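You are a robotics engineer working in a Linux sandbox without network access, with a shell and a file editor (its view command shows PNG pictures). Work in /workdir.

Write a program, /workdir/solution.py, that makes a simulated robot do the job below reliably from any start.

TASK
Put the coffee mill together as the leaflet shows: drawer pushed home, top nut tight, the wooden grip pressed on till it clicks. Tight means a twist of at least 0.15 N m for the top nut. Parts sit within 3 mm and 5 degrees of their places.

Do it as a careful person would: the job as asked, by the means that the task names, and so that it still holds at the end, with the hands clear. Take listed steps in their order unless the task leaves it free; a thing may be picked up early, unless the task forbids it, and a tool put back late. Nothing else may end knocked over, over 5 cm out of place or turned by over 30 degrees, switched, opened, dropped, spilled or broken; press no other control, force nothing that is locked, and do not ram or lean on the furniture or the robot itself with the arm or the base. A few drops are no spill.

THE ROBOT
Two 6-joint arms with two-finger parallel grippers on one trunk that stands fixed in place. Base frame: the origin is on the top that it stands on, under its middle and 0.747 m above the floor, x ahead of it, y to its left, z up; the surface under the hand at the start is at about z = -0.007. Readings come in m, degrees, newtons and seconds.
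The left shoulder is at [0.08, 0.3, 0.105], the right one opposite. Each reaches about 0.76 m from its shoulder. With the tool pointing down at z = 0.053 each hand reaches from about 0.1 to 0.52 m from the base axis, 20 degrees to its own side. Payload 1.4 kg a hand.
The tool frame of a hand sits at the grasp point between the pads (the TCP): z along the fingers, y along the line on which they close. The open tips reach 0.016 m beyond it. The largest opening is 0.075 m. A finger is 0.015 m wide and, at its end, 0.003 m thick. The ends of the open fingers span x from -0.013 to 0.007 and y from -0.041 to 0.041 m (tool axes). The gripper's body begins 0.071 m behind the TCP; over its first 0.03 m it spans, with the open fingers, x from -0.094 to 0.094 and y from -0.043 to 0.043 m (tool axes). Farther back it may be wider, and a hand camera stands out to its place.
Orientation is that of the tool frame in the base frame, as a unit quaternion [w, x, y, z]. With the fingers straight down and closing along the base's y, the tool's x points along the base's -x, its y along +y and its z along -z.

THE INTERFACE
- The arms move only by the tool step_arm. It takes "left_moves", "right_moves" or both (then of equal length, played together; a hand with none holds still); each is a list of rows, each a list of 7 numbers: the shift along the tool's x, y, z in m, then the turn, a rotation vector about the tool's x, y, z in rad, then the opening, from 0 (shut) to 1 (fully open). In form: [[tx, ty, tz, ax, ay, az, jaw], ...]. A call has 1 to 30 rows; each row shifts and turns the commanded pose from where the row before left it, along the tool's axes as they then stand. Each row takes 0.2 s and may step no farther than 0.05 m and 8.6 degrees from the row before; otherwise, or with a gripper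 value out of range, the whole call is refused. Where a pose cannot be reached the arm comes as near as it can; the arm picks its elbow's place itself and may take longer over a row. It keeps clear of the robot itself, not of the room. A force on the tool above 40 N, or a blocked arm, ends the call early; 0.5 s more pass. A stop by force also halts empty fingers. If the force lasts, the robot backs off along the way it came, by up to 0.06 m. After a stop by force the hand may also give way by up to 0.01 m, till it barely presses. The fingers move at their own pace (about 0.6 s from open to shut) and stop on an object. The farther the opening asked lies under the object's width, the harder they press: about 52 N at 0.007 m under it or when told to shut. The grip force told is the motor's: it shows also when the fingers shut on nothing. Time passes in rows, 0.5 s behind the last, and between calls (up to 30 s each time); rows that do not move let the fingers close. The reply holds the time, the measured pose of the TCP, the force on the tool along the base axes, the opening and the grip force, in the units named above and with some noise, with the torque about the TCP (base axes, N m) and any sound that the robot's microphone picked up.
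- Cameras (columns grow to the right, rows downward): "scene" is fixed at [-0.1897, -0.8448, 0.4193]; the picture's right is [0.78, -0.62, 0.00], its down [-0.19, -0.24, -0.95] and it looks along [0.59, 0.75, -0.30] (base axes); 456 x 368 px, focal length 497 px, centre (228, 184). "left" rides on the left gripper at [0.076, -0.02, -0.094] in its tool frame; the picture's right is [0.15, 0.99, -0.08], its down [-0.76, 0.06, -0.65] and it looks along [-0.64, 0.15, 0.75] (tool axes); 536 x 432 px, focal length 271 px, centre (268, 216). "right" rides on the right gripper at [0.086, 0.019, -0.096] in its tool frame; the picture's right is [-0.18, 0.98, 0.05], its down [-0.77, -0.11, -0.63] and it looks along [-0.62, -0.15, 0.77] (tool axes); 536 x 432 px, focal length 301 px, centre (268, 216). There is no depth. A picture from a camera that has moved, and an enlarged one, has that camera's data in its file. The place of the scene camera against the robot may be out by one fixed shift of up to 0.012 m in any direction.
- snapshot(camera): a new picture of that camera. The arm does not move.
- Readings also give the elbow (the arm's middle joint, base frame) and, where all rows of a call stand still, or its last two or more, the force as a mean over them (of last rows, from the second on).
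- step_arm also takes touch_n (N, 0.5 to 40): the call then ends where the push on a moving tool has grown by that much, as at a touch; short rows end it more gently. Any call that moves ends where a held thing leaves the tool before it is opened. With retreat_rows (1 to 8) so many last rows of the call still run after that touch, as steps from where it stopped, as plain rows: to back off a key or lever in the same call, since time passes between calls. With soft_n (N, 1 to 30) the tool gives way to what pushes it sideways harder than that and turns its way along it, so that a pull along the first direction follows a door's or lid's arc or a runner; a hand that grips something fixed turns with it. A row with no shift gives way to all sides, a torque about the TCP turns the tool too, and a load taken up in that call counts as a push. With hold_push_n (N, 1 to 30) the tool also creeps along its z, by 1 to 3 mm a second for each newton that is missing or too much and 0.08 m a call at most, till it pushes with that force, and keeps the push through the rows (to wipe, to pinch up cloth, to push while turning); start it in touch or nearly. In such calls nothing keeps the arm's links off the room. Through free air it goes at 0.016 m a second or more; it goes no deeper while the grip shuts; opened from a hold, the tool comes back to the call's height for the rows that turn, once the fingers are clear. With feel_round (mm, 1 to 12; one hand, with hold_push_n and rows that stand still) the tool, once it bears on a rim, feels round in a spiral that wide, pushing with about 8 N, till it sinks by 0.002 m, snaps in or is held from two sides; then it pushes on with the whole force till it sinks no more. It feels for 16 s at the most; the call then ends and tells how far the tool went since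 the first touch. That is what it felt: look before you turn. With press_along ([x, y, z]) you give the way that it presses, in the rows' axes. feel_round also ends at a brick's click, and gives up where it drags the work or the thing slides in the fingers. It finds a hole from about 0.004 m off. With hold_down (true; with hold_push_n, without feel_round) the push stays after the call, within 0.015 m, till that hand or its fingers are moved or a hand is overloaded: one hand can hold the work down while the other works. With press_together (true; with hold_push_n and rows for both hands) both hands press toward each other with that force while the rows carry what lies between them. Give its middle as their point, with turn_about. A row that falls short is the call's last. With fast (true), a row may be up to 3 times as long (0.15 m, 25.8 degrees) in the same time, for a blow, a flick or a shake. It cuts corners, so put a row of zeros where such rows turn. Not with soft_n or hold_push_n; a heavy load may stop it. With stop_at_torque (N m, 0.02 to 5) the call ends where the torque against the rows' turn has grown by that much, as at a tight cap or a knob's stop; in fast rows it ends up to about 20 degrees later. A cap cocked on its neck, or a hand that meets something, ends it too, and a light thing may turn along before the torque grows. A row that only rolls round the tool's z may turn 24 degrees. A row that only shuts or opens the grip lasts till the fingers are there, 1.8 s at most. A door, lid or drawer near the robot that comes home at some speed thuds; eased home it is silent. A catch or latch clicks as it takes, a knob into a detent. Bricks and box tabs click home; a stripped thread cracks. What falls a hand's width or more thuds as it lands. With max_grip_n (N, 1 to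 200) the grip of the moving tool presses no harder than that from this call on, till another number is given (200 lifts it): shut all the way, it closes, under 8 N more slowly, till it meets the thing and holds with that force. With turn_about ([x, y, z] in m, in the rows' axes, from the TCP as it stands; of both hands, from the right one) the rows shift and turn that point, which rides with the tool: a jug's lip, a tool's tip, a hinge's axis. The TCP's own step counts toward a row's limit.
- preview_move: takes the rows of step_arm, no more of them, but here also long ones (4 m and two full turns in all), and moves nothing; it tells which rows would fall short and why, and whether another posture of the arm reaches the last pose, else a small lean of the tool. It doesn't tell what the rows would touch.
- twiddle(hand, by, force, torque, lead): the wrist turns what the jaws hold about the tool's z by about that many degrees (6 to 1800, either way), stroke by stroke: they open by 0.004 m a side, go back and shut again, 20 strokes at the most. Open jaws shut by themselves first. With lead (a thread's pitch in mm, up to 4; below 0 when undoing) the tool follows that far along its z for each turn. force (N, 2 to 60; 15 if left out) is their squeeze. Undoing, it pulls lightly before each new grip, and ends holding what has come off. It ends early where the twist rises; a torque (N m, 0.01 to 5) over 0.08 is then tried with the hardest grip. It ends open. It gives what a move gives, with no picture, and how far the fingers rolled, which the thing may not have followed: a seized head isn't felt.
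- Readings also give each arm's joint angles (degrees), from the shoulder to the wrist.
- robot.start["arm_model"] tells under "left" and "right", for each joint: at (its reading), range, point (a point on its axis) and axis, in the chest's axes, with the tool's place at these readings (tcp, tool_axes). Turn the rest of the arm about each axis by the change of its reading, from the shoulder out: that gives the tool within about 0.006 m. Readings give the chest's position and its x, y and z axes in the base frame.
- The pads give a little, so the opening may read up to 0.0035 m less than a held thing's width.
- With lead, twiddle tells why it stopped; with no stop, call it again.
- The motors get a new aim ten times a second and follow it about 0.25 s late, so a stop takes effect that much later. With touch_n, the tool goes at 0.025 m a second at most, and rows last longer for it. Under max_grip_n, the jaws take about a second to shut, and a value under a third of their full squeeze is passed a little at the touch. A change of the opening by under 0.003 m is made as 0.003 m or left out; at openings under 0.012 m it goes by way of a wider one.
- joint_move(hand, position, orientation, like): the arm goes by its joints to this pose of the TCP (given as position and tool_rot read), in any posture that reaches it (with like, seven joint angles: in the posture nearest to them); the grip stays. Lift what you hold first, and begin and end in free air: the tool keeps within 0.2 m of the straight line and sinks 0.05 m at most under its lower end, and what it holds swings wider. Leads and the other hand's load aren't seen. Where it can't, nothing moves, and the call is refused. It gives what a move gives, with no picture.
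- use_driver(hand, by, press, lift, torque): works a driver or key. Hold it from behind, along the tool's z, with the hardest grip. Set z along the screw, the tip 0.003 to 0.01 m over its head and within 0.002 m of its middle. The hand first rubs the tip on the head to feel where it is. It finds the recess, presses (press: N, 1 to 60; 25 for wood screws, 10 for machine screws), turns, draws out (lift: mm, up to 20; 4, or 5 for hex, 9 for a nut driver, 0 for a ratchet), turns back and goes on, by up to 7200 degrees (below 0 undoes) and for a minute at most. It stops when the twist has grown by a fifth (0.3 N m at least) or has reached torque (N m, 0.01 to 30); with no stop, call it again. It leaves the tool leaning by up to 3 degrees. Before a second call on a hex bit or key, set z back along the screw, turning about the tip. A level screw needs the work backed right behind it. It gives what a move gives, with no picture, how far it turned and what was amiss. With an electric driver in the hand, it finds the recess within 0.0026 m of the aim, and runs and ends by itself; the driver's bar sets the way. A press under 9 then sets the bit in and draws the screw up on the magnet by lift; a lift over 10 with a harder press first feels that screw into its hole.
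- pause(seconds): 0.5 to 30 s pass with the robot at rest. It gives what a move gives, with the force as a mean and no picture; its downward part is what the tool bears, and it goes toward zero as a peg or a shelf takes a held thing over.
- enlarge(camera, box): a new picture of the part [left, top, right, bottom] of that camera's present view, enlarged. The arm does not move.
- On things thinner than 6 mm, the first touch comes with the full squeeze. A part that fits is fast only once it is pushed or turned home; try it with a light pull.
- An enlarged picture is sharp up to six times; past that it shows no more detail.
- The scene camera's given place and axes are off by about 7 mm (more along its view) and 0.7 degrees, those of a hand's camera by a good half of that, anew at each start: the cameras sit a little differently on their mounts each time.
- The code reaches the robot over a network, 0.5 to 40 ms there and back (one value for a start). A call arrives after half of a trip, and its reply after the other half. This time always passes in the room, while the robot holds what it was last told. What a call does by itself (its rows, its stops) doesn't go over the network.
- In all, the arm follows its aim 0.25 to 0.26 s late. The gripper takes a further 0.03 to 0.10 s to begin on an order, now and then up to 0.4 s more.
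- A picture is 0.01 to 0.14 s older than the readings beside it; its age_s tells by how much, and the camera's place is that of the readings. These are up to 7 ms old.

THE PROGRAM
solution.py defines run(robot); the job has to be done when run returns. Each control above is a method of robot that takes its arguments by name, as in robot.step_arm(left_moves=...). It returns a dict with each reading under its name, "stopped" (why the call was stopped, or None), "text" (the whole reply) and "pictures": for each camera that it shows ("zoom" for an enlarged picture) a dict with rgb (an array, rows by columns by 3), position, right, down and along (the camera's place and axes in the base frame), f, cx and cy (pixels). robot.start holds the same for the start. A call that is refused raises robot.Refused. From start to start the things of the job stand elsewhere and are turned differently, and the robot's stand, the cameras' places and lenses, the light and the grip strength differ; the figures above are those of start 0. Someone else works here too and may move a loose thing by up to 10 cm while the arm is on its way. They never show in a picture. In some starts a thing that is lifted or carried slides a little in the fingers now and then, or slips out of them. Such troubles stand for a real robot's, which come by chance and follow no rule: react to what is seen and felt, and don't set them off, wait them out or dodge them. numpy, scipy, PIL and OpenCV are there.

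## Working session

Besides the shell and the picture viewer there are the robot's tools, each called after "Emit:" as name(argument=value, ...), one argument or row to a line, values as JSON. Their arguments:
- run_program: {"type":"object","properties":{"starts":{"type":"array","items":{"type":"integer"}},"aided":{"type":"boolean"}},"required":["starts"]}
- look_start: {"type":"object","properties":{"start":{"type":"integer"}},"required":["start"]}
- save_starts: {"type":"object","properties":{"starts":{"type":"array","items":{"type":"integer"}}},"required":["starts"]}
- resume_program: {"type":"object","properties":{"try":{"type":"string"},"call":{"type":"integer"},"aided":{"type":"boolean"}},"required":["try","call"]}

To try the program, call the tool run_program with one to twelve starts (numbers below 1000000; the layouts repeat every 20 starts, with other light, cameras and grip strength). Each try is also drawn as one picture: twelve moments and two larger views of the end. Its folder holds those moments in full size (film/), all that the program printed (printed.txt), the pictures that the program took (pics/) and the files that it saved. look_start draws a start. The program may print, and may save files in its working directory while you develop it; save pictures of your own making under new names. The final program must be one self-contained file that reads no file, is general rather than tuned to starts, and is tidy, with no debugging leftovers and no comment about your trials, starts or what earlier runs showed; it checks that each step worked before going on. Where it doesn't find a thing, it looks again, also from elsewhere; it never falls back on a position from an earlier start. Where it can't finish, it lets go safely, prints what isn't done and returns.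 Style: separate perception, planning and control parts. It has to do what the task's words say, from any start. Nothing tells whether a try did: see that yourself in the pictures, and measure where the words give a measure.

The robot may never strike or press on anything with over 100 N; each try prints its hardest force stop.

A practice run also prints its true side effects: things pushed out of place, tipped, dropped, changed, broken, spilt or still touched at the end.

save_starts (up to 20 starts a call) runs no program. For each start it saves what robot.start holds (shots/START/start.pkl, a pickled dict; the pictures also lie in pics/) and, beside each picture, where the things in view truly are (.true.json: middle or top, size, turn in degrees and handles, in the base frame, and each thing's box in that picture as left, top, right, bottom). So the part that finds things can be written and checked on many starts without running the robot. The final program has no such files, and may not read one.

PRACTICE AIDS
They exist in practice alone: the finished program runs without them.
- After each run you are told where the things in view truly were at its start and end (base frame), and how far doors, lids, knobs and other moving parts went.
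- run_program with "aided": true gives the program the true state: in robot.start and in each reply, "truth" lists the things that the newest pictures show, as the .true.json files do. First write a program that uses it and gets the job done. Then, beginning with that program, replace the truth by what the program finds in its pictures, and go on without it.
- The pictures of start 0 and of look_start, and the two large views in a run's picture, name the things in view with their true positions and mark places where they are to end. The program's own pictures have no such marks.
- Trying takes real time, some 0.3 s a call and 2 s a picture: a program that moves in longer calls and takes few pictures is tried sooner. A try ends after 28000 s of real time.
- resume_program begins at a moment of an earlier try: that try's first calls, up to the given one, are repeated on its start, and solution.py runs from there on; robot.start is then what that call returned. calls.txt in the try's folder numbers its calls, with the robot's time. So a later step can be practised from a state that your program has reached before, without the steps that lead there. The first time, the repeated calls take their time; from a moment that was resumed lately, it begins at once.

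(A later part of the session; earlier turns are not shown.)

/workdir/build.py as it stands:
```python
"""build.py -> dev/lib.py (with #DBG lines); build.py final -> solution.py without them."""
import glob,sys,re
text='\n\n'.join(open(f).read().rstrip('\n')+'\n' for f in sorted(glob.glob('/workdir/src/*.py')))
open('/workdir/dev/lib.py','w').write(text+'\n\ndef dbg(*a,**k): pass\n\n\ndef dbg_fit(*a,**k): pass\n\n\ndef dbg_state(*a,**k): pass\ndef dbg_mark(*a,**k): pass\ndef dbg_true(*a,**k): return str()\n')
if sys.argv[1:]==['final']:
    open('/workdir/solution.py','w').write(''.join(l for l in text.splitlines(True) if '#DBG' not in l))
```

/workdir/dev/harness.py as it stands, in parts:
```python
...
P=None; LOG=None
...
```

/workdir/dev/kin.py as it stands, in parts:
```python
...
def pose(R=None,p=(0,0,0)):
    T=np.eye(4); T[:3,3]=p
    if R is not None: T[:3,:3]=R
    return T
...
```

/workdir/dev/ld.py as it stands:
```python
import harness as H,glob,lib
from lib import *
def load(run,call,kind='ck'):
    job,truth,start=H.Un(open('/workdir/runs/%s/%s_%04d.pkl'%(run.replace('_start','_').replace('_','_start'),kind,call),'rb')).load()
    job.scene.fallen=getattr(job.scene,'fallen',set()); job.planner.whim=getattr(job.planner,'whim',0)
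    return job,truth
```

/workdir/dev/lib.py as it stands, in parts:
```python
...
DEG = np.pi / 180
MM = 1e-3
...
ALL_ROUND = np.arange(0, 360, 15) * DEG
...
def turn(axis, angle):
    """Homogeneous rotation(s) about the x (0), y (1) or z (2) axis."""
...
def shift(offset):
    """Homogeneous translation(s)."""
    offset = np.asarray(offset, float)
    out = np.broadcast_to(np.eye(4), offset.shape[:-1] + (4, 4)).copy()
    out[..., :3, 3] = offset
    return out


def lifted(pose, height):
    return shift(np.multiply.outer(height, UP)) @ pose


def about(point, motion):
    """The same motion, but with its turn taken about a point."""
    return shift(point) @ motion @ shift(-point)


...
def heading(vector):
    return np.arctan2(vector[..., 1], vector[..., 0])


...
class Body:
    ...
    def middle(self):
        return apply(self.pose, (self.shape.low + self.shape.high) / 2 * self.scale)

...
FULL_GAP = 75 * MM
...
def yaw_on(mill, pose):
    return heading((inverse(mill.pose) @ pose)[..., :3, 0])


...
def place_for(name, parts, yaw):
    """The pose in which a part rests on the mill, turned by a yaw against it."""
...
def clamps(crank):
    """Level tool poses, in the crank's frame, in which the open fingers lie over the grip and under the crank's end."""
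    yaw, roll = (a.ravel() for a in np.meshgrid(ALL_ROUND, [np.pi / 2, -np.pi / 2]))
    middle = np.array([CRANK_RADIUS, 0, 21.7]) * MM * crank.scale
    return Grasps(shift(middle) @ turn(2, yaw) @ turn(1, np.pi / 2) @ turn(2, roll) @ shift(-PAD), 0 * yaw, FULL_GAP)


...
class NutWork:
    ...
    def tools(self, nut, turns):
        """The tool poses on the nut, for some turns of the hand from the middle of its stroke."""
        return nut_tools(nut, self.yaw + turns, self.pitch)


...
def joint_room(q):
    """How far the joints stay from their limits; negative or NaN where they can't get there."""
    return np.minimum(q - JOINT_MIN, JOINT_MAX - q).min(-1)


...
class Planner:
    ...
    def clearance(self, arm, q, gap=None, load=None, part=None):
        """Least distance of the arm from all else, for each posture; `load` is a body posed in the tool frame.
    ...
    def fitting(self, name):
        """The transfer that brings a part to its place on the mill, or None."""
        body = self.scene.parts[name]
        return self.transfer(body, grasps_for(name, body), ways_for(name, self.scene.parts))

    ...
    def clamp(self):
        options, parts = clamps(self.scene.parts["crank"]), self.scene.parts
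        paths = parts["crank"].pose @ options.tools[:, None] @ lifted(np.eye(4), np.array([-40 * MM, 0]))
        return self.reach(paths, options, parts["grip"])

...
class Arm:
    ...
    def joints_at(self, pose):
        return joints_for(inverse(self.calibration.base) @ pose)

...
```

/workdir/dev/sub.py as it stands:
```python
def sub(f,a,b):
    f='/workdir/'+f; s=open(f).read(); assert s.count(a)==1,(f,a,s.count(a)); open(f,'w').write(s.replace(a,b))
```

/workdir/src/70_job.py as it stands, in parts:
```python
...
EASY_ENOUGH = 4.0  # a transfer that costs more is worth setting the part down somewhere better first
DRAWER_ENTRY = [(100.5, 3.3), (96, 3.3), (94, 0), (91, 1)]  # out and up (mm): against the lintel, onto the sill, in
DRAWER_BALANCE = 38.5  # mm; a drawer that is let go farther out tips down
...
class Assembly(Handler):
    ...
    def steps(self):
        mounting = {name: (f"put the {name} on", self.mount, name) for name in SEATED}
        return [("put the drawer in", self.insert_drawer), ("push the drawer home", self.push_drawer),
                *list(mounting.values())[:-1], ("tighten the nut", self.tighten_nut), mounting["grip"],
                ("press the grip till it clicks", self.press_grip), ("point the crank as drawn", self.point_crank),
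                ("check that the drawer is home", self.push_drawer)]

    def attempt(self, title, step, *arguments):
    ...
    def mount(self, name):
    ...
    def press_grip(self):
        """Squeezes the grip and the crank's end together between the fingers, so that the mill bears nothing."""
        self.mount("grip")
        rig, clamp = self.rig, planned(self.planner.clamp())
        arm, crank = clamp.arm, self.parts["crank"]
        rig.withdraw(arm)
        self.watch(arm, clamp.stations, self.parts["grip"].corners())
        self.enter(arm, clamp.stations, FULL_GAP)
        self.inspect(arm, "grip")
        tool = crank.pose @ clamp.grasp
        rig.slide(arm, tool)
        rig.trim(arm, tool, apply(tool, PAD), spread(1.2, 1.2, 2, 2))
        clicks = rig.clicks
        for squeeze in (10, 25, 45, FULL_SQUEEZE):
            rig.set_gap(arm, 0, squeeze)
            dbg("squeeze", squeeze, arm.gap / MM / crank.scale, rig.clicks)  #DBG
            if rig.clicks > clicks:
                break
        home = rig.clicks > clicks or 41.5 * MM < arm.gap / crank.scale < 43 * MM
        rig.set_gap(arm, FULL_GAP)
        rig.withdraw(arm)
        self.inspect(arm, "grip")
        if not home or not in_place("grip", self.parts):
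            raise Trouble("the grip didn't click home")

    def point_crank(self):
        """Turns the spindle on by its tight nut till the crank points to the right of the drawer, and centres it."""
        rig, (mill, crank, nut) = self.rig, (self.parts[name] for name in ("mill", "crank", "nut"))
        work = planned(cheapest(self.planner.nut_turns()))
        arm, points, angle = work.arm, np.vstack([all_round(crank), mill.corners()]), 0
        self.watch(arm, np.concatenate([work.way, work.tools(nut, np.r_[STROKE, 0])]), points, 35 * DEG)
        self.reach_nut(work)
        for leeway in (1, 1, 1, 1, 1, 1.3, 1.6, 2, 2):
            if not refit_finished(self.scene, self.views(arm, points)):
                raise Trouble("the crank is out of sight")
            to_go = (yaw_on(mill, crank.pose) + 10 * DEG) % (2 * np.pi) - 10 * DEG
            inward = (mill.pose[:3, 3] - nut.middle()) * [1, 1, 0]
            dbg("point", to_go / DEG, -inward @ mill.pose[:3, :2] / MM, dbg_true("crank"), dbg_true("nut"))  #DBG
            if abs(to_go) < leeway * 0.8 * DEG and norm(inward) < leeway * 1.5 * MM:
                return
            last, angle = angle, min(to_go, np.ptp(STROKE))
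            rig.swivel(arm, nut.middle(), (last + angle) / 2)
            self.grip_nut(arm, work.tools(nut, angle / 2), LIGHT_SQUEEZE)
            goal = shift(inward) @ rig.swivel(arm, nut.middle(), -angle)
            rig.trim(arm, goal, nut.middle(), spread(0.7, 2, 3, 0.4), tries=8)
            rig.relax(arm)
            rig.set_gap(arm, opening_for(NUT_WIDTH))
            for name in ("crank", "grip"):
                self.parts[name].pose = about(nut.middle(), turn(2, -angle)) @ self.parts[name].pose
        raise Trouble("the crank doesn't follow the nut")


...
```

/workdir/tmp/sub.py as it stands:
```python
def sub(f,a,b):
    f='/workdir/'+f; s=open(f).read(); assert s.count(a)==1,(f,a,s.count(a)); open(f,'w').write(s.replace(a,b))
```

Emit:
run_program(
  starts=[150,151,152,153,154,155],
  aided=true,
)

```text
start 150: the program ran to its end; ended at 1526 s after 1085 calls; force stops 0; side effects: none; picture: runs/062_start150/film.png
truly, at the start (base frame, m): mill body middle [0.222, -0.033, 0.049], turned 34.0 degrees; mill drawer middle [0.437, 0.103, 0.015], turned 75.0 degrees; burr shaft middle [0.407, -0.221, 0.073], turned -177.0 degrees; ring burr middle [0.247, -0.257, 0.008], turned -39.0 degrees; copper hopper middle [0.355, 0.269, 0.028], turned -8.0 degrees; hopper lid middle [0.412, -0.047, 0.009], turned -59.0 degrees; thrust collar middle [0.372, -0.435, 0.003], turned -170.0 degrees; crank middle [0.439, -0.388, 0.011], turned -129.0 degrees; top nut middle [0.372, -0.104, 0.007], turned 168.0 degrees; crank grip middle [0.413, -0.132, 0.01], turned 70.0 degrees; tube cap middle [0.432, 0.357, 0.006], turned -91.0 degrees; tube cap middle [0.357, 0.357, 0.006], turned -75.0 degrees; burr holder middle [0.407,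 -0.221, 0.01], turned -68.0 degrees; tube cap middle [0.513, 0.337, 0.006], turned -83.0 degrees; tube cap middle [0.302, 0.424, 0.006], turned -69.0 degrees; tube cap middle [0.458, 0.444, 0.006], turned -105.0 degrees
truly, at the end (base frame, m): mill body middle [0.255, 0.027, 0.049], turned -1.0 degrees; copper hopper middle [0.255, 0.026, 0.117], turned -23.0 degrees; hopper lid middle [0.255, 0.027, 0.153], turned -28.0 degrees; thrust collar middle [0.255, 0.027, 0.17], turned 8.0 degrees; crank middle [0.246, 0.067, 0.188], turned 102.0 degrees; top nut middle [0.254, 0.028, 0.195], turned 41.0 degrees; crank grip middle [0.237, 0.107, 0.201], turned -157.0 degrees; tube cap middle [0.245, 0.333, 0.006], turned -80.0 degrees; tube cap middle [0.357, 0.357, 0.006], turned -75.0 degrees; tube cap middle [0.302, 0.424, 0.006], turned -69.0 degrees; tube cap middle [0.432, 0.357, 0.006], turned -91.0 degrees; burr holder middle [0.405, -0.223, 0.01], turned -64.0 degrees; tube cap middle [0.458, 0.444, 0.006], turned -105.0 degrees; tube cap middle [0.513, 0.337, 0.006], turned -83.0 degrees; dose stand middle [0.31, 0.654, 0.02], turned -71.0 degrees; scrap tray middle [0.329, -0.647, 0.016], turned -33.0 degrees
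To put the grip on: the grip has shifted.
To press the grip till it clicks: neither arm can get at it.
To press the grip till it clicks: neither arm can get at it.
To press the grip till it clicks: neither arm can get at it.
To press the grip till it clicks: neither arm can get at it.
To press the grip till it clicks: neither arm can get at it.
To press the grip till it clicks: neither arm can get at it.
To press the grip till it clicks: neither arm can get at it.
To press the grip till it clicks: neither arm can get at it.
To press the grip till it clicks: neither arm can get at it.
GAVE UP press the grip till it clicks it didn't work in 9 attempts
1085 calls 2751s

start 151: the program ran to its end; ended at 1502 s after 1010 calls; force stops 0; side effects: none; picture: runs/062_start151/film.png
truly, at the start (base frame, m): mill body middle [0.446, 0.024, 0.047], turned 155.0 degrees; mill drawer middle [0.217, 0.274, 0.013], turned -37.0 degrees; burr shaft middle [0.47, -0.125, 0.071], turned -91.0 degrees; ring burr middle [0.363, -0.354, 0.006], turned 98.0 degrees; copper hopper middle [0.199, 0.118, 0.026], turned -112.0 degrees; hopper lid middle [0.412, 0.177, 0.007], turned 100.0 degrees; thrust collar middle [0.366, -0.21, 0.001], turned 42.0 degrees; crank middle [0.614, -0.268, 0.01], turned 85.0 degrees; top nut middle [0.424, -0.177, 0.005], turned 110.0 degrees; crank grip middle [0.319, -0.123, 0.008], turned 59.0 degrees; tube cap middle [0.353, 0.347, 0.005], turned -66.0 degrees; tube cap middle [0.416, 0.406, 0.005], turned -103.0 degrees; tube cap middle [0.476, 0.425, 0.005], turned -71.0 degrees; burr holder middle [0.47, -0.125, 0.008], turned -92.0 degrees; tube cap middle [0.337, 0.492, 0.005], turned -117.0 degrees; tube cap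 middle [0.397, 0.516, 0.005], turned -103.0 degrees
truly, at the end (base frame, m): mill body middle [0.297, 0.001, 0.047], turned -60.0 degrees; mill drawer middle [0.286, -0.006, 0.025], turned -60.0 degrees; copper hopper middle [0.296, 0.0, 0.114], turned -172.0 degrees; hopper lid middle [0.296, 0.0, 0.149], turned 19.0 degrees; thrust collar middle [0.297, 0.0, 0.166], turned -53.0 degrees; crank middle [0.316, -0.035, 0.184], turned -60.0 degrees; top nut middle [0.296, 0.0, 0.191], turned -23.0 degrees; crank grip middle [0.336, -0.07, 0.196], turned 32.0 degrees; tube cap middle [0.353, 0.347, 0.005], turned -66.0 degrees; tube cap middle [0.235, 0.399, 0.005], turned -32.0 degrees; tube cap middle [0.416, 0.406, 0.005], turned -103.0 degrees; tube cap middle [0.476, 0.425, 0.005], turned -71.0 degrees; burr holder middle [0.47, -0.125, 0.008], turned -92.0 degrees; scrap tray middle [0.442, -0.563, 0.014], turned -77.0 degrees
To put the ring on: the ring isn't where it was.
To put the crank on: a pose is out of reach.
DONE
1010 calls 3120s

start 152: the program ran to its end; ended at 1275 s after 905 calls; force stops 0; side effects: none; picture: runs/062_start152/film.png
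truly, at the start (base frame, m): mill body middle [0.395, -0.044, 0.053], turned -92.0 degrees; mill drawer middle [0.15, 0.056, 0.018], turned -176.0 degrees; burr shaft middle [0.381, -0.255, 0.077], turned 14.0 degrees; ring burr middle [0.364, -0.39, 0.01], turned -51.0 degrees; copper hopper middle [0.405, 0.253, 0.031], turned -19.0 degrees; hopper lid middle [0.382, 0.11, 0.011], turned -29.0 degrees; thrust collar middle [0.304, 0.003, 0.005], turned 118.0 degrees; crank middle [0.256, -0.143, 0.014], turned 151.0 degrees; top nut middle [0.364, -0.152, 0.009], turned 127.0 degrees; crank grip middle [0.519, -0.322, 0.012], turned -124.0 degrees; tube cap middle [0.403, 0.338, 0.008], turned -95.0 degrees; burr holder middle [0.381, -0.255, 0.012], turned -104.0 degrees; tube cap middle [0.479, 0.322, 0.008], turned -102.0 degrees; tube cap middle [0.399, 0.404, 0.008], turned -95.0 degrees; tube cap middle [0.463, 0.399, 0.008], turned -95.0 degrees; tube cap middle [0.273, 0.339, 0.008], turned -57.0 degrees
truly, at the end (base frame, m): mill body middle [0.308, -0.005, 0.053], turned -165.0 degrees; mill drawer middle [0.305, 0.008, 0.029], turned -164.0 degrees; copper hopper middle [0.309, -0.004, 0.123], turned 28.0 degrees; hopper lid middle [0.31, -0.004, 0.16], turned 119.0 degrees; thrust collar middle [0.309, -0.004, 0.176], turned 26.0 degrees; crank middle [0.27, -0.016, 0.196], turned -164.0 degrees; top nut middle [0.31, -0.005, 0.203], turned 114.0 degrees; crank grip middle [0.23, -0.028, 0.209], turned 177.0 degrees; burr holder middle [0.382, -0.255, 0.012], turned -104.0 degrees; tube cap middle [0.399, 0.404, 0.008], turned -95.0 degrees; dose stand middle [0.41, 0.638, 0.021], turned -53.0 degrees
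DONE
905 calls 2447s

start 153: the program ran to its end; ended at 1550 s after 1036 calls; force stops 0; side effects: none; picture: runs/062_start153/film.png
truly, at the start (base frame, m): mill body middle [0.425, -0.062, 0.042], turned 22.0 degrees; mill drawer middle [0.187, 0.066, 0.008], turned -143.0 degrees; burr shaft middle [0.396, -0.202, 0.066], turned 97.0 degrees; ring burr middle [0.26, -0.251, 0.001], turned 138.0 degrees; copper hopper middle [0.386, 0.25, 0.021], turned -112.0 degrees; hopper lid middle [0.423, 0.128, 0.002], turned -89.0 degrees; thrust collar middle [0.468, -0.23, -0.004], turned -72.0 degrees; crank middle [0.509, -0.321, 0.005], turned -75.0 degrees; top nut middle [0.331, -0.14, 0.0], turned 98.0 degrees; crank grip middle [0.373, -0.287, 0.003], turned -26.0 degrees; tube cap middle [0.431, 0.322, -0.001], turned -46.0 degrees; tube cap middle [0.368, 0.334, -0.001], turned -55.0 degrees; burr holder middle [0.396, -0.202, 0.003], turned -93.0 degrees; tube cap middle [0.501, 0.369, -0.001], turned -82.0 degrees; tube cap middle [0.267, 0.305, -0.001], turned -135.0 degrees; tube cap middle [0.443, 0.438, -0.001], turned -81.0 degrees
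truly, at the end (base frame, m): mill body middle [0.305, -0.002, 0.042], turned -60.0 degrees; mill drawer middle [0.293, -0.009, 0.02], turned -60.0 degrees; copper hopper middle [0.303, -0.003, 0.111], turned -129.0 degrees; hopper lid middle [0.304, -0.003, 0.146], turned -18.0 degrees; thrust collar middle [0.303, -0.003, 0.162], turned 46.0 degrees; crank middle [0.323, -0.038, 0.182], turned -59.0 degrees; top nut middle [0.303, -0.003, 0.188], turned 107.0 degrees; crank grip middle [0.344, -0.073, 0.194], turned -20.0 degrees; tube cap middle [0.267, 0.305, -0.001], turned -135.0 degrees; tube cap middle [0.368, 0.334, -0.001], turned -55.0 degrees; tube cap middle [0.341, 0.444, -0.001], turned -75.0 degrees; burr holder middle [0.398, -0.202, 0.003], turned -93.0 degrees; tube cap middle [0.443, 0.438, -0.001], turned -81.0 degrees; dose stand middle [0.283, 0.667, 0.011], turned -101.0 degrees
To put the drawer in: the mill isn't where it was.
To put the drawer in: an arm was stopped in row 4 (right hand): the held thing left the tool; the commanded pose is now the measured one.
To put the grip on: the grip has shifted.
DONE
1036 calls 3034s

start 154: the program ran to its end; ended at 1341 s after 882 calls; force stops 0; side effects: none; picture: runs/062_start154/film.png
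truly, at the start (base frame, m): mill body middle [0.363, 0.01, 0.047], turned 169.0 degrees; mill drawer middle [0.484, 0.148, 0.014], turned -36.0 degrees; burr shaft middle [0.44, -0.214, 0.072], turned -36.0 degrees; ring burr middle [0.364, -0.12, 0.007], turned 111.0 degrees; copper hopper middle [0.643, 0.245, 0.027], turned 121.0 degrees; hopper lid middle [0.3, 0.183, 0.007], turned -39.0 degrees; thrust collar middle [0.436, -0.13, 0.002], turned -178.0 degrees; crank middle [0.251, -0.182, 0.01], turned 93.0 degrees; top nut middle [0.258, 0.003, 0.005], turned 70.0 degrees; crank grip middle [0.339, -0.304, 0.008], turned -110.0 degrees; tube cap middle [0.425, 0.349, 0.005], turned -112.0 degrees; burr holder middle [0.44, -0.214, 0.009], turned -85.0 degrees; tube cap middle [0.495, 0.331, 0.005], turned -55.0 degrees; tube cap middle [0.299, 0.393, 0.005], turned -121.0 degrees; tube cap middle [0.411, 0.453, 0.005], turned -97.0 degrees; tube cap middle [0.569, 0.352, 0.005], turned -64.0 degrees
truly, at the end (base frame, m): mill body middle [0.295, 0.018, 0.047], turned -121.0 degrees; mill drawer middle [0.284, 0.025, 0.025], turned -121.0 degrees; copper hopper middle [0.295, 0.018, 0.116], turned 98.0 degrees; hopper lid middle [0.296, 0.019, 0.151], turned 35.0 degrees; thrust collar middle [0.295, 0.018, 0.167], turned -69.0 degrees; crank middle [0.275, -0.016, 0.186], turned -121.0 degrees; top nut middle [0.295, 0.018, 0.193], turned -36.0 degrees; crank grip middle [0.254, -0.051, 0.199], turned -138.0 degrees; tube cap middle [0.299, 0.393, 0.005], turned -121.0 degrees; tube cap middle [0.425, 0.349, 0.005], turned -112.0 degrees; tube cap middle [0.411, 0.453, 0.005], turned -97.0 degrees; burr holder middle [0.443, -0.214, 0.009],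 turned -86.0 degrees; tube cap middle [0.374, 0.506, 0.005], turned -116.0 degrees; tube cap middle [0.495, 0.331, 0.005], turned -55.0 degrees; tube cap middle [0.488, 0.456, 0.005], turned -84.0 degrees; tube cap middle [0.569, 0.352, 0.005], turned -64.0 degrees
To put the hopper on: the hopper isn't where it was.
To put the hopper on: the hopper isn't where it was.
DONE
882 calls 2416s

start 155: the program ran to its end; ended at 1452 s after 948 calls; force stops 0; side effects: none; picture: runs/062_start155/film.png
truly, at the start (base frame, m): mill body middle [0.333, -0.074, 0.046], turned -100.0 degrees; mill drawer middle [0.116, -0.084, 0.011], turned -57.0 degrees; burr shaft middle [0.284, -0.215, 0.07], turned 90.0 degrees; ring burr middle [0.417, -0.314, 0.004], turned 89.0 degrees; copper hopper middle [0.406, 0.192, 0.024], turned 138.0 degrees; hopper lid middle [0.319, 0.104, 0.005], turned -96.0 degrees; thrust collar middle [0.197, 0.001, -0.001], turned -55.0 degrees; crank middle [0.173, -0.273, 0.007], turned 21.0 degrees; top nut middle [0.375, -0.177, 0.003], turned -96.0 degrees; crank grip middle [0.256, -0.315, 0.006], turned 19.0 degrees; tube cap middle [0.342, 0.332, 0.002], turned -74.0 degrees; tube cap middle [0.382, 0.385, 0.002], turned -84.0 degrees; tube cap middle [0.482, 0.34, 0.002], turned -68.0 degrees; burr holder middle [0.284, -0.215, 0.006], turned -109.0 degrees; tube cap middle [0.436, 0.44, 0.002], turned -112.0 degrees; tube cap middle [0.339, 0.437, 0.002], turned -109.0 degrees
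truly, at the end (base frame, m): mill body middle [0.329, 0.002, 0.046], turned -164.0 degrees; mill drawer middle [0.325, 0.015, 0.023], turned -165.0 degrees; copper hopper middle [0.329, 0.003, 0.115], turned 140.0 degrees; hopper lid middle [0.33, 0.003, 0.151], turned -23.0 degrees; thrust collar middle [0.329, 0.003, 0.168], turned -47.0 degrees; crank middle [0.29, -0.008, 0.187], turned -164.0 degrees; top nut middle [0.329, 0.003, 0.194], turned -24.0 degrees; crank grip middle [0.25, -0.02, 0.2], turned -135.0 degrees; tube cap middle [0.223, 0.325, 0.002], turned -132.0 degrees; burr holder middle [0.285, -0.215, 0.006], turned -109.0 degrees; tube cap middle [0.231, 0.429, 0.002], turned -119.0 degrees; scrap tray middle [0.305, -0.605, 0.012], turned -95.0 degrees; leaflet middle [0.574, -0.073, 0.131], turned -96.0 degrees; dose stand middle [0.381, 0.656, 0.016], turned -95.0 degrees
To put the lid on: the lid isn't where it was.
To put the grip on: the grip has shifted.
To check that the drawer is home: the drawer isn't where it was.
DONE
948 calls 2677s
```

```bash
cd /workdir; for s in 151 152 153 154 155; do echo == $s; grep -E "s point " runs/062_start$s/log.txt | sed 's/TRUE crank c=[^]]*]//; s/ z \[[^]]*\]//g' | cut -c1-150; done; cat > tmp/k4.py <<'E'
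from ld import *
r='062_start150'
f=sorted(glob.glob('runs/'+r+'/ck_*.pkl'))[-1]
job,truth=load(r,int(f[-8:-4])); P=job.parts; nut,crank,grip,mill=P['nut'],P['crank'],P['grip'],P['mill']; pl=job.planner; pl.whim=0
options=clamps(crank); paths=crank.pose@options.tools[:,None]@lifted(np.eye(4),np.array([-40*MM,0]))
for arm in job.arms:
    q=arm.joints_at(paths)
    for k in range(len(q)):
        if joint_room(q[k]).min()>-3*DEG: print(arm.side,k,'%.0f'%(heading(paths[k,0,:3,2])/DEG),(q[k]/DEG).round().ravel(),(joint_room(q[k])/DEG).round(),(pl.clearance(arm,q[k],FULL_GAP,part=grip)/MM).round())
out=[]
for a in ALL_ROUND:
    out.append('%.0f:%.1f'%(heading(crank.pose[:3,0])/DEG,getattr(pl.clamp(),'cost',99)))
    for b in (crank,grip): b.pose=about(nut.middle(),turn(2,15*DEG))@b.pose
print(*out)
E
./py tmp/k4.py
```

```text
== 151
947 1368s point 155.63 [-3.4  0.1]  yaw 156 tilt 1 TRUE nut c=[ -1.4   0.6 194.5] yaw -168 tilt 1
963 1402s point 53.21 [-2.   1.9]  yaw 53 tilt 1 TRUE nut c=[ -1.4   0.6 194.5] yaw 90 tilt 1
981 1436s point 1.62 [0.9 0.1]  yaw 1 tilt 0 TRUE nut c=[  0.9   0.4 194.5] yaw 38 tilt 0
999 1466s point 0.09 [ 1.  -0.1]  yaw 0 tilt 0 TRUE nut c=[  0.4  -0.4 194.5] yaw 37 tilt 0
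== 152
882 1205s point 81.05 [-0.6  1. ]  yaw 82 tilt 1 TRUE nut c=[ -2.2   0.5 203. ] yaw 0 tilt 1
894 1233s point 0.61 [-0.3  1.2]  yaw 1 tilt 1 TRUE nut c=[ -1.9   1.5 203. ] yaw -81 tilt 1
== 153
986 1423s point 156.40 [-1.  -0.2]  yaw 156 tilt 1 TRUE nut c=[ -1.9  -0.3 197.5] yaw -38 tilt 1
1003 1459s point 51.80 [-0.4  1.1]  yaw 52 tilt 0 TRUE nut c=[ -1.4   0.6 197.5] yaw -142 tilt 0
1014 1488s point 1.52 [ 0.1 -0.5]  yaw 2 tilt 0 TRUE nut c=[ -0.1  -1.3 197.5] yaw 168 tilt 0
1025 1513s point 0.39 [ 0.3 -1.5]  yaw 1 tilt 1 TRUE nut c=[ -0.1  -1.3 197.5] yaw 167 tilt 1
== 154
860 1284s point 39.67 [-0.4  0.1]  yaw 40 tilt 0 TRUE nut c=[ -0.9   0.4 197. ] yaw 125 tilt 0
873 1309s point -0.60 [-0.7  0.1]  yaw 0 tilt 0 TRUE nut c=[  0.    0.9 197. ] yaw 85 tilt 0
== 155
895 1309s point 87.80 [-1.3  1.5]  yaw 87 tilt 1 TRUE nut c=[ -1.9   1.5 200. ] yaw -134 tilt 1
916 1346s point -0.98 [-1.8  0.3]  yaw -1 tilt 1 TRUE nut c=[ -2.5  -0.4 200. ] yaw 139 tilt 1
930 1375s point 0.37 [ 0.3 -0.2]  yaw 0 tilt 0 TRUE nut c=[ -0.3  -0.  200. ] yaw 140 tilt 0
left 12 -77 [  7. -80. 174.  -5.  83.  88. -18. -71. 174. -13.  59.  89.] [1. 1.] [-25. -22.]
left 14 -47 [-95. -91. 172.   9. -48.  88. -76. -72. 173. -11. -29.  89.] [-3.  2.] [-21. -20.]
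left 15 -32 [-106.  -58.  172.  -21.  -74.   87.  -89.  -49.  171.  -31.  -57.   88.] [3. 4.] [-10.  -4.]
left 16 -17 [-105.  -33.  160.  -13.  -88.   66.  -92.  -28.  164.  -42.  -75.   86.] [ 0. 11.] [ 7. 19.]
left 36 -77 [ 10. -30. 168. -49.  87. -92.  -3. -28. 167. -49.  74. -91.] [1. 8.] [13. 18.]
left 37 -62 [ 10. -60. 173. -22.  72. -90.  -7. -50. 172. -32.  55. -91.] [2. 3.] [-16.  -9.]
left 40 -17 [-103.  -74.  170.    7.  -85. -103.  -79.  -69.  173.  -11.  -62.  -92.] [3. 2.] [ -8. -17.]
right 0 103 [ 37.  15. 132. -57. -66.  92.  43.  18. 127. -55. -60.  91.] [22. 27.] [-22. -24.]
right 1 118 [ 37.  26. 117. -56. -82.  94.  42.  27. 115. -53. -76.  93.] [ 6. 12.] [-17. -22.]
right 18 13 [ 93.   7. 137. -46.  80.  97.  86.  10. 135. -50.  73.  94.] [ 8. 15.] [-47. -12.]
right 19 28 [ 87.  -2. 148. -54.  59.  93.  80.   3. 144. -55.  52.  92.] [25. 26.] [-9. -7.]
right 20 43 [ 76.  -9. 155. -55.  33.  91.  71.  -1. 148. -56.  28.  91.] [20. 27.] [  3. -22.]
right 21 58 [ 62. -11. 157. -55.   4.  91.  61.  -1. 149. -57.   3.  91.] [18. 26.] [ -4. -22.]
right 22 73 [ 49.  -5. 153. -57. -24.  91.  53.   3. 145. -58. -21.  91.] [22. 27.] [-16. -22.]
right 23 88 [ 41.   4. 144. -58. -47.  91.  46.  10. 137. -57. -42.  91.] [27. 27.] [-22. -23.]
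right 24 103 [ 45.  -1. 150. -59. -58. -89.  52.   4. 144. -59. -51. -89.] [25. 29.] [-22. -24.]
right 25 118 [ 39.  10. 139. -61. -79. -87.  46.  11. 137. -59. -72. -87.] [ 9. 16.] [-22. -22.]
right 42 13 [ 95.  23. 115. -38.  82. -81.  89.  25. 113. -43.  76. -84.] [ 6. 12.] [-52. -25.]
right 43 28 [ 94.  13. 130. -51.  66. -87.  89.  17. 126. -50.  60. -87.] [22. 28.] [-55. -26.]
right 44 43 [ 91.   3. 143. -55.  47. -88.  85.   9. 137. -54.  42. -88.] [30. 30.] [-32. -10.]
right 45 58 [ 82.  -6. 152. -56.  24. -89.  79.   3. 145. -56.  21. -89.] [23. 29.] [10.  2.]
right 46 73 [ 70. -11. 157. -56.  -3. -89.  70.  -1. 149. -57.  -3. -89.] [18. 26.] [  2. -18.]
right 47 88 [ 56.  -9. 156. -57. -32. -89.  60.  -0. 149. -58. -28. -89.] [19. 26.] [-16. -22.]
103:99.0 118:2.2 133:0.5 148:1.1 163:0.9 178:1.9 -167:1.0 -152:1.1 -137:1.0 -122:0.7 -107:0.9 -92:0.8 -77:0.6 -62:0.0 -47:0.0 -32:0.0 -17:0.0 -2:0.0 13:0.0 28:0.4 43:0.8 58:1.2 73:2.2 88:1.4
```

```bash
cd /workdir && for s in 150 151 153 154 155; do echo == $s; grep -E "TROUBLE|search " runs/062_start$s/log.txt | grep -v neither | cut -c1-170; done; W=170 ./ev 062_155 930 945 'fit|TEXT' | tail; grep -B6 "TROUBLE a pose" runs/062_start151/log.txt | cut -c1-200
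```

```text
== 150
72 68s search mill [ 75.8 221.2 -30.   51.7   0. ]
72 68s search hopper [ 61.  349.7 274.8  30.4   0. ]
72 68s search lid [ 82.  411.5 -40.5   9.8   0. ]
72 68s search drawer [ 71.5 433.6 110.2  17.    0. ]
72 68s search crank [  75.9  444.1 -380.7   12.7    0. ]
72 68s search collar [  63.6  377.9 -429.9    4.5    0. ]
72 68s search holder [  89.2  409.5 -214.5   11.5    0. ]
72 68s search grip [  93.7  414.2 -124.4   10.9   77. ]
72 68s search nut [ 80.2 372.8 -97.8   8.    0. ]
72 68s search ring [  63.7  250.  -253.2   10.     0. ]
808 1138s TROUBLE the grip has shifted
== 151
72 67s search mill [ 76.1 434.4  23.   50.2   0. ]
72 67s search hopper [ 63.2 186.9 116.9  31.    0. ]
72 67s search lid [ 83.7 400.1 175.9  10.8   0. ]
72 67s search drawer [ 67.8 204.8 272.7  18.4   0. ]
72 67s search crank [  59.9  602.1 -270.2   12.8    0. ]
72 67s search collar [  80.3  354.  -211.     4.4    0. ]
72 67s search holder [  86.1  458.  -127.    12.3    0. ] [ 57.4 220.1 292.8  12.5   0. ]
72 67s search grip [  94.3  306.9 -123.9   12.1   77. ]
72 67s search nut [  82.7  412.3 -178.2    8.3    0. ]
72 67s search ring [  60.5  350.4 -356.    10.2    0. ]
243 299s TROUBLE the ring isn't where it was
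263 350s search ring [  58.   300.7 -286.1   11.     0.8]
484 594s TROUBLE a pose is out of reach
== 153
72 67s search mill [ 77.1 417.9 -61.6  48.2   0. ]
72 67s search hopper [ 59.4 379.  250.   27.8   0. ]
72 67s search lid [ 82.3 416.  128.8   8.1   0. ]
72 67s search drawer [ 74.6 179.6  66.3  14.2   0. ]
72 67s search crank [  76.3  501.8 -320.4   11.4    0. ]
72 67s search collar [  78.1  461.1 -230.2    2.5    0. ]
72 67s search holder [  87.9  388.7 -202.5    9.6    0. ]
72 67s search grip [  98.4  366.2 -287.2    8.8   77. ]
72 67s search nut [  84.5  324.1 -140.4    6.3    0. ]
72 67s search ring [  58.6  253.8 -251.6    6.9    0. ]
107 143s TROUBLE the mill isn't where it was
125 192s search mill [ 70.3 463.4 -20.4  51.7   0. ]
176 255s TROUBLE an arm was stopped in row 4 (right hand): the held thing left the tool; the commanded pose is now the measured one
196 303s search drawer [ 72.8 219.5 161.3  17.9   0.2]
880 1276s TROUBLE the grip has shifted
== 154
72 68s search mill [ 79.8 352.1   8.2  50.6   0. ]
72 68s search hopper [ 67.5 633.5 242.1  28.6   0. ]
72 68s search lid [ 86.3 289.7 181.3  11.    0. ]
72 68s search drawer [ 70.3 473.1 146.2  17.1   0. ]
72 68s search crank [  70.9  238.8 -183.8   14.2    0. ]
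72 68s search collar [  80.8  423.8 -131.7    4.8    0. ]
72 68s search holder [  86.7  428.  -216.    11.8    0. ]
72 68s search grip [  87.6  326.1 -306.3   12.3   77. ]
72 68s search nut [ 85.2 246.8   1.5   9.5   0. ]
72 68s search ring [  63.   352.4 -121.5   10.2    0. ]
313 384s TROUBLE the hopper isn't where it was
334 440s search hopper [ 47.5 694.7 224.7  31.1   0.8]
344 471s TROUBLE the hopper isn't where it was
366 530s search hopper [ 41.  695.5 224.9  31.5   0.6]
== 155
72 68s search mill [ 73.7 334.4 -77.2  47.9   0. ]
72 68s search hopper [ 64.5 408.2 187.6  25.9   0. ]
72 68s search lid [ 80.  321.2  99.6   6.1   0. ]
72 68s search drawer [ 77.8 117.3 -86.8  15.    0. ]
72 68s search crank [  68.5  172.2 -276.6   11.3    0. ]
72 68s search collar [ 84.  198.8  -1.8   2.2   0. ]
72 68s search holder [  83.   284.6 -219.     9.7    0. ] [ 64.9 108.2 -93.   10.1   0. ]
72 68s search grip [  87.1  256.2 -317.9    9.7   77. ]
72 68s search nut [  80.9  375.6 -180.7    5.8    0. ]
72 68s search ring [  69.   417.  -318.7    7.3    0. ]
350 436s TROUBLE the lid isn't where it was
372 496s search lid [ 74.7 109.5  55.1  10.5   0.5]
822 1207s TROUBLE the grip has shifted
933 1404s TROUBLE the drawer isn't where it was
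930 fit f0930_122_crank_mill crank .85 mill .73 drawer .00 shaft .00 ring .00 hopper .39 lid .78 collar .30 nut .65 grip .83 | [-1.4 .2 -.1 -.1 -.7 .4] [.3 .4 .4 0 0 0] [
930 MARK check that the drawer is home
933 fit f0933_123_drawer_mill drawer .00 mill .77 shaft .00 ring .00 hopper .45 lid .72 collar .00 crank .00 nut .00 grip .00 | [0 0 0 0 0 0] [-2. -1. 0 0 0 -.1] [0 0 0 0
933 TROUBLE the drawer isn't where it was
933 MARK check that the drawer is home
939 fit f0939_124_drawer_mill drawer .71 mill .62 shaft .66 ring .00 hopper .41 lid .70 collar .67 crank .87 nut .00 grip .00 | [.3 -.8 .7 -.1 0 -1.] [-.1 1.4 -.1 0 0 .1]
942 fit f0942_125_drawer_mill drawer .79 mill .60 shaft .00 ring .00 hopper .49 lid .00 collar .00 crank .00 nut .00 grip .00 | [.4 .5 .9 .5 -.3 .7] [-.6 -.7 .3 0 0 -.3] 
942 out -.47 TRUE drawer c=[.3 -12.6 29.] yaw -1 tilt 0 z [12. 48.]
482 592s pulse [ 0.   0.   9.1 -5.   1.9  0. ] [-0.6  0.2  4.2 -2.9  1.8  0.7] [ 6.3 14.  12.1 10.7  4.   2. ]
482 592s trim 6 [-1.2  0.5 -2.1  0.2 -0.7 -0.1]
483 593s pulse [ 0.  -0.   4.6 -2.2 -1.3  0. ] [-0.4 -0.1  6.4 -4.6 -2.8 -0.3] [ 6.3 14.  13.6 11.7 11.7  2. ]
483 593s trim 7 [-0.7 -0.1  0.5 -0.1 -0.8 -0.2]
484 594s    r at [ 598.3 -311.    22.2] miss [ 0.4 -0.1  0.1] dq [-0.   0.1 -0.1  0.  -0.  -0. ] 000000 F [-6.8  0.5 -0.7] gap 17.5
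484 594s gap 17.50 18.45
484 594s TROUBLE a pose is out of reach
```

```bash
cd /workdir && cat > tmp/k5.py <<'E'
from ld import *
import sys,aid
for r in sys.argv[2:]:
    r=r.replace('_','_start'); out=[]; last=None
    for f in sorted(glob.glob('runs/'+r+'/ck_*.pkl')):
        job,truth=load(r,int(f[-8:-4])); t=truth[aid.NAMES[sys.argv[1]]]
        now=(tuple(np.round(np.array(t['centre'][:2])*1000).astype(int).tolist()),round(t['yaw']))
        if now!=last: out.append('%s %s'%(f[-8:-4],now))
        last=now
    print(r,*out)
E
./py tmp/k5.py grip 062_150 062_153 062_155 061_144 060_140 062_152
```

```text
062_start150 0072 ((413, -132), 70) 0419 ((419, -133), 6) 0892 ((237, 107), -157)
062_start153 0072 ((373, -287), -26) 0306 ((370, -293), -90) 0963 ((294, 80), 136) 0977 ((294, 79), 136) 1025 ((344, -73), -20)
062_start155 0072 ((256, -315), 19) 0254 ((254, -308), 83) 0874 ((350, -78), -48) 0887 ((349, -78), -48) 0930 ((250, -20), -135)
061_start144 0072 ((337, -183), -108) 0234 ((343, -185), -44) 0800 ((287, -52), -41)
060_start140 0072 ((440, -197), -75) 0288 ((447, -196), -11) 1024 ((293, 64), -95) 1038 ((294, 64), -95)
062_start152 0072 ((519, -322), -124) 0860 ((319, -87), -103) 0873 ((320, -87), -103) 0894 ((230, -28), 177)
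```

```bash
cd /workdir && cat > tmp/k6.py <<'E'
from ld import *
import sys
for r,c in (('062_start150',None),('062_start155',None),('061_start148',None)):
    for f in sorted(glob.glob('runs/'+r+'/ck_*.pkl'))[::-1]:
        job,truth=load(r,int(f[-8:-4]))
        if job.title=='put the grip on': break
    P=job.parts; nut,crank,grip,mill=P['nut'],P['crank'],P['grip'],P['mill']; pl=job.planner; pl.whim=0; out=[]; g0=grip.pose
    for a in ALL_ROUND:
        grip.pose=g0; c1=getattr(pl.fitting('grip'),'cost',99); cs=[]
        for y in (-.22,.22):
            grip.pose=shift([.36,y,0]); cs.append(getattr(pl.fitting('grip'),'cost',99))
        grip.pose=place_for('grip',P,0)
        out.append('%.0f:%.0f/%.1f/%.1f'%(heading(crank.pose[:3,0])/DEG,c1,min(cs),getattr(pl.clamp(),'cost',99)))
        crank.pose=about(nut.middle(),turn(2,15*DEG))@crank.pose
    print(r,mill.pose[:2,3]/MM,*out)
E
./py tmp/k6.py
```

```text
062_start150 [251.7  30.9] 106:4/0.5/99.0 121:4/0.5/1.4 136:3/0.5/0.5 151:3/0.5/0.9 166:3/0.4/0.6 -179:3/0.4/1.0 -164:2/0.3/0.5 -149:2/0.3/0.6 -134:3/0.3/0.4 -119:2/0.4/1.0 -104:2/0.4/1.1 -89:2/0.4/0.8 -74:2/0.3/0.3 -59:2/0.4/0.0 -44:2/0.4/0.0 -29:2/0.5/0.0 -14:2/0.5/0.0 1:3/0.4/0.0 16:4/0.3/0.0 31:2/0.3/0.0 46:2/0.3/0.6 61:2/0.3/1.1 76:2/0.4/1.5 91:3/0.5/1.8
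062_start155 [330.8   0.3] -78:2/0.3/0.1 -63:2/0.4/0.0 -48:2/0.5/0.0 -33:2/0.6/0.0 -18:2/0.8/0.3 -3:2/1.0/0.5 12:99/0.8/0.3 27:99/0.6/0.1 42:99/0.5/0.0 57:2/0.4/0.0 72:99/0.3/0.0 87:99/0.3/0.1 102:99/0.3/0.4 117:2/0.3/0.2 132:1/0.3/0.0 147:1/0.3/0.0 162:99/0.3/0.2 177:99/0.3/0.3 -168:1/0.3/0.0 -153:99/0.3/0.0 -138:1/0.3/0.0 -123:1/0.3/0.1 -108:1/0.3/0.0 -93:1/0.3/0.0
061_start148 [252.6 -28.5] -82:1/0.5/1.0 -67:1/0.5/0.5 -52:1/0.5/0.0 -37:1/0.5/0.0 -22:1/0.5/0.0 -7:1/0.5/0.0 8:1/0.5/0.0 23:1/0.5/0.0 38:1/0.5/0.0 53:2/0.5/0.0 68:1/0.5/0.2 83:1/0.5/0.2 98:1/0.5/0.6 113:1/0.5/1.0 128:1/0.5/1.4 143:1/0.5/0.6 158:1/0.5/0.2 173:1/0.5/0.8 -172:1/0.5/0.5 -157:1/0.5/1.0 -142:1/0.5/0.8 -127:1/0.5/0.6 -112:1/0.5/1.6 -97:1/0.5/2.5
```

```bash
cd /workdir && cat > tmp/e.py <<'E'
from sub import sub
J='src/70_job.py'
sub(J,'''        self.mount("grip")
        rig, clamp''','''        self.mount("grip")
        if getattr(self.planner.clamp(), "cost", np.inf) > AWKWARD_CLAMP:
            self.point_crank(yaw_on(self.parts["mill"], self.parts["crank"].pose) - 60 * DEG)
        rig, clamp''')
sub(J,'''    def point_crank(self):
        """Turns the spindle on by its tight nut till the crank points to the right of the drawer, and centres it."""''',
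'''    def point_crank(self, yaw):
        """Turns the spindle on by its tight nut till the crank has this yaw against the mill, and centres it."""''')
sub(J,'(yaw_on(mill, crank.pose) + 10 * DEG)','(yaw_on(mill, crank.pose) - yaw + 10 * DEG)')
sub(J,'''                ("press the grip till it clicks", self.press_grip), ("point the crank as drawn", self.point_crank),
''','''                ("press the grip till it clicks", self.press_grip),
                ("point the crank as drawn", self.point_crank, CRANK_AS_DRAWN),
''')
sub(J,'''DRAWER_ENTRY = ''','''AWKWARD_CLAMP = 2.3  # if squeezing the grip on costs more, the crank is turned elsewhere first
CRANK_AS_DRAWN = 0.0  # the leaflet shows it pointing to the right, seen from the drawer
DRAWER_ENTRY = ''')
E
./py tmp/e.py && python3 build.py && ls runs/062_start150/ck_* | tail -12 | tr '\n' ' ' && ./st "resume=('062_start150',892)"
```

```text
runs/062_start150/ck_0515.pkl runs/062_start150/ck_0556.pkl runs/062_start150/ck_0799.pkl runs/062_start150/ck_0808.pkl runs/062_start150/ck_0892.pkl runs/062_start150/ck_0895.pkl runs/062_start150/ck_0897.pkl runs/062_start150/ck_0983.pkl runs/062_start150/ck_0985.pkl runs/062_start150/ck_0987.pkl runs/062_start150/ck_1081.pkl runs/062_start150/ck_1083.pkl 
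```

Emit:
resume_program(
  try="062_start150",
  call=892,
  aided=true,
)

```text
start 150: the program ran to its end; ended at 1519 s after 140 calls; force stops 0; side effects: none; picture: runs/063_start150/film.png
truly, at the start (base frame, m): mill body middle [0.222, -0.033, 0.049], turned 34.0 degrees; mill drawer middle [0.437, 0.103, 0.015], turned 75.0 degrees; burr shaft middle [0.407, -0.221, 0.073], turned -177.0 degrees; ring burr middle [0.247, -0.257, 0.008], turned -39.0 degrees; copper hopper middle [0.355, 0.269, 0.028], turned -8.0 degrees; hopper lid middle [0.412, -0.047, 0.009], turned -59.0 degrees; thrust collar middle [0.372, -0.435, 0.003], turned -170.0 degrees; crank middle [0.439, -0.388, 0.011], turned -129.0 degrees; top nut middle [0.372, -0.104, 0.007], turned 168.0 degrees; crank grip middle [0.413, -0.132, 0.01], turned 70.0 degrees; tube cap middle [0.432, 0.357, 0.006], turned -91.0 degrees; tube cap middle [0.357, 0.357, 0.006], turned -75.0 degrees; burr holder middle [0.407, -0.221, 0.01], turned -68.0 degrees; tube cap middle [0.513, 0.337, 0.006], turned -83.0 degrees; tube cap middle [0.302, 0.424, 0.006], turned -69.0 degrees; tube cap middle [0.458, 0.444, 0.006], turned -105.0 degrees
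truly, at the end (base frame, m): mill body middle [0.255, 0.027, 0.049], turned -1.0 degrees; mill drawer middle [0.255, 0.013, 0.027], turned -1.0 degrees; copper hopper middle [0.256, 0.026, 0.117], turned -23.0 degrees; hopper lid middle [0.256, 0.027, 0.153], turned -28.0 degrees; thrust collar middle [0.256, 0.027, 0.169], turned 5.0 degrees; crank middle [0.296, 0.025, 0.188], turned -1.0 degrees; top nut middle [0.256, 0.026, 0.195], turned -60.0 degrees; crank grip middle [0.337, 0.025, 0.2], turned 99.0 degrees; tube cap middle [0.245, 0.333, 0.006], turned -80.0 degrees; tube cap middle [0.357, 0.357, 0.006], turned -75.0 degrees; tube cap middle [0.302, 0.424, 0.006], turned -69.0 degrees; tube cap middle [0.432, 0.357, 0.006], turned -91.0 degrees; burr holder middle [0.405, -0.223, 0.01], turned -64.0 degrees; tube cap middle [0.458, 0.444, 0.006], turned -105.0 degrees; tube cap middle [0.513, 0.337, 0.006], turned -83.0 degrees; dose stand middle [0.31, 0.654, 0.02], turned -71.0 degrees
DONE
1032 calls 523s
```

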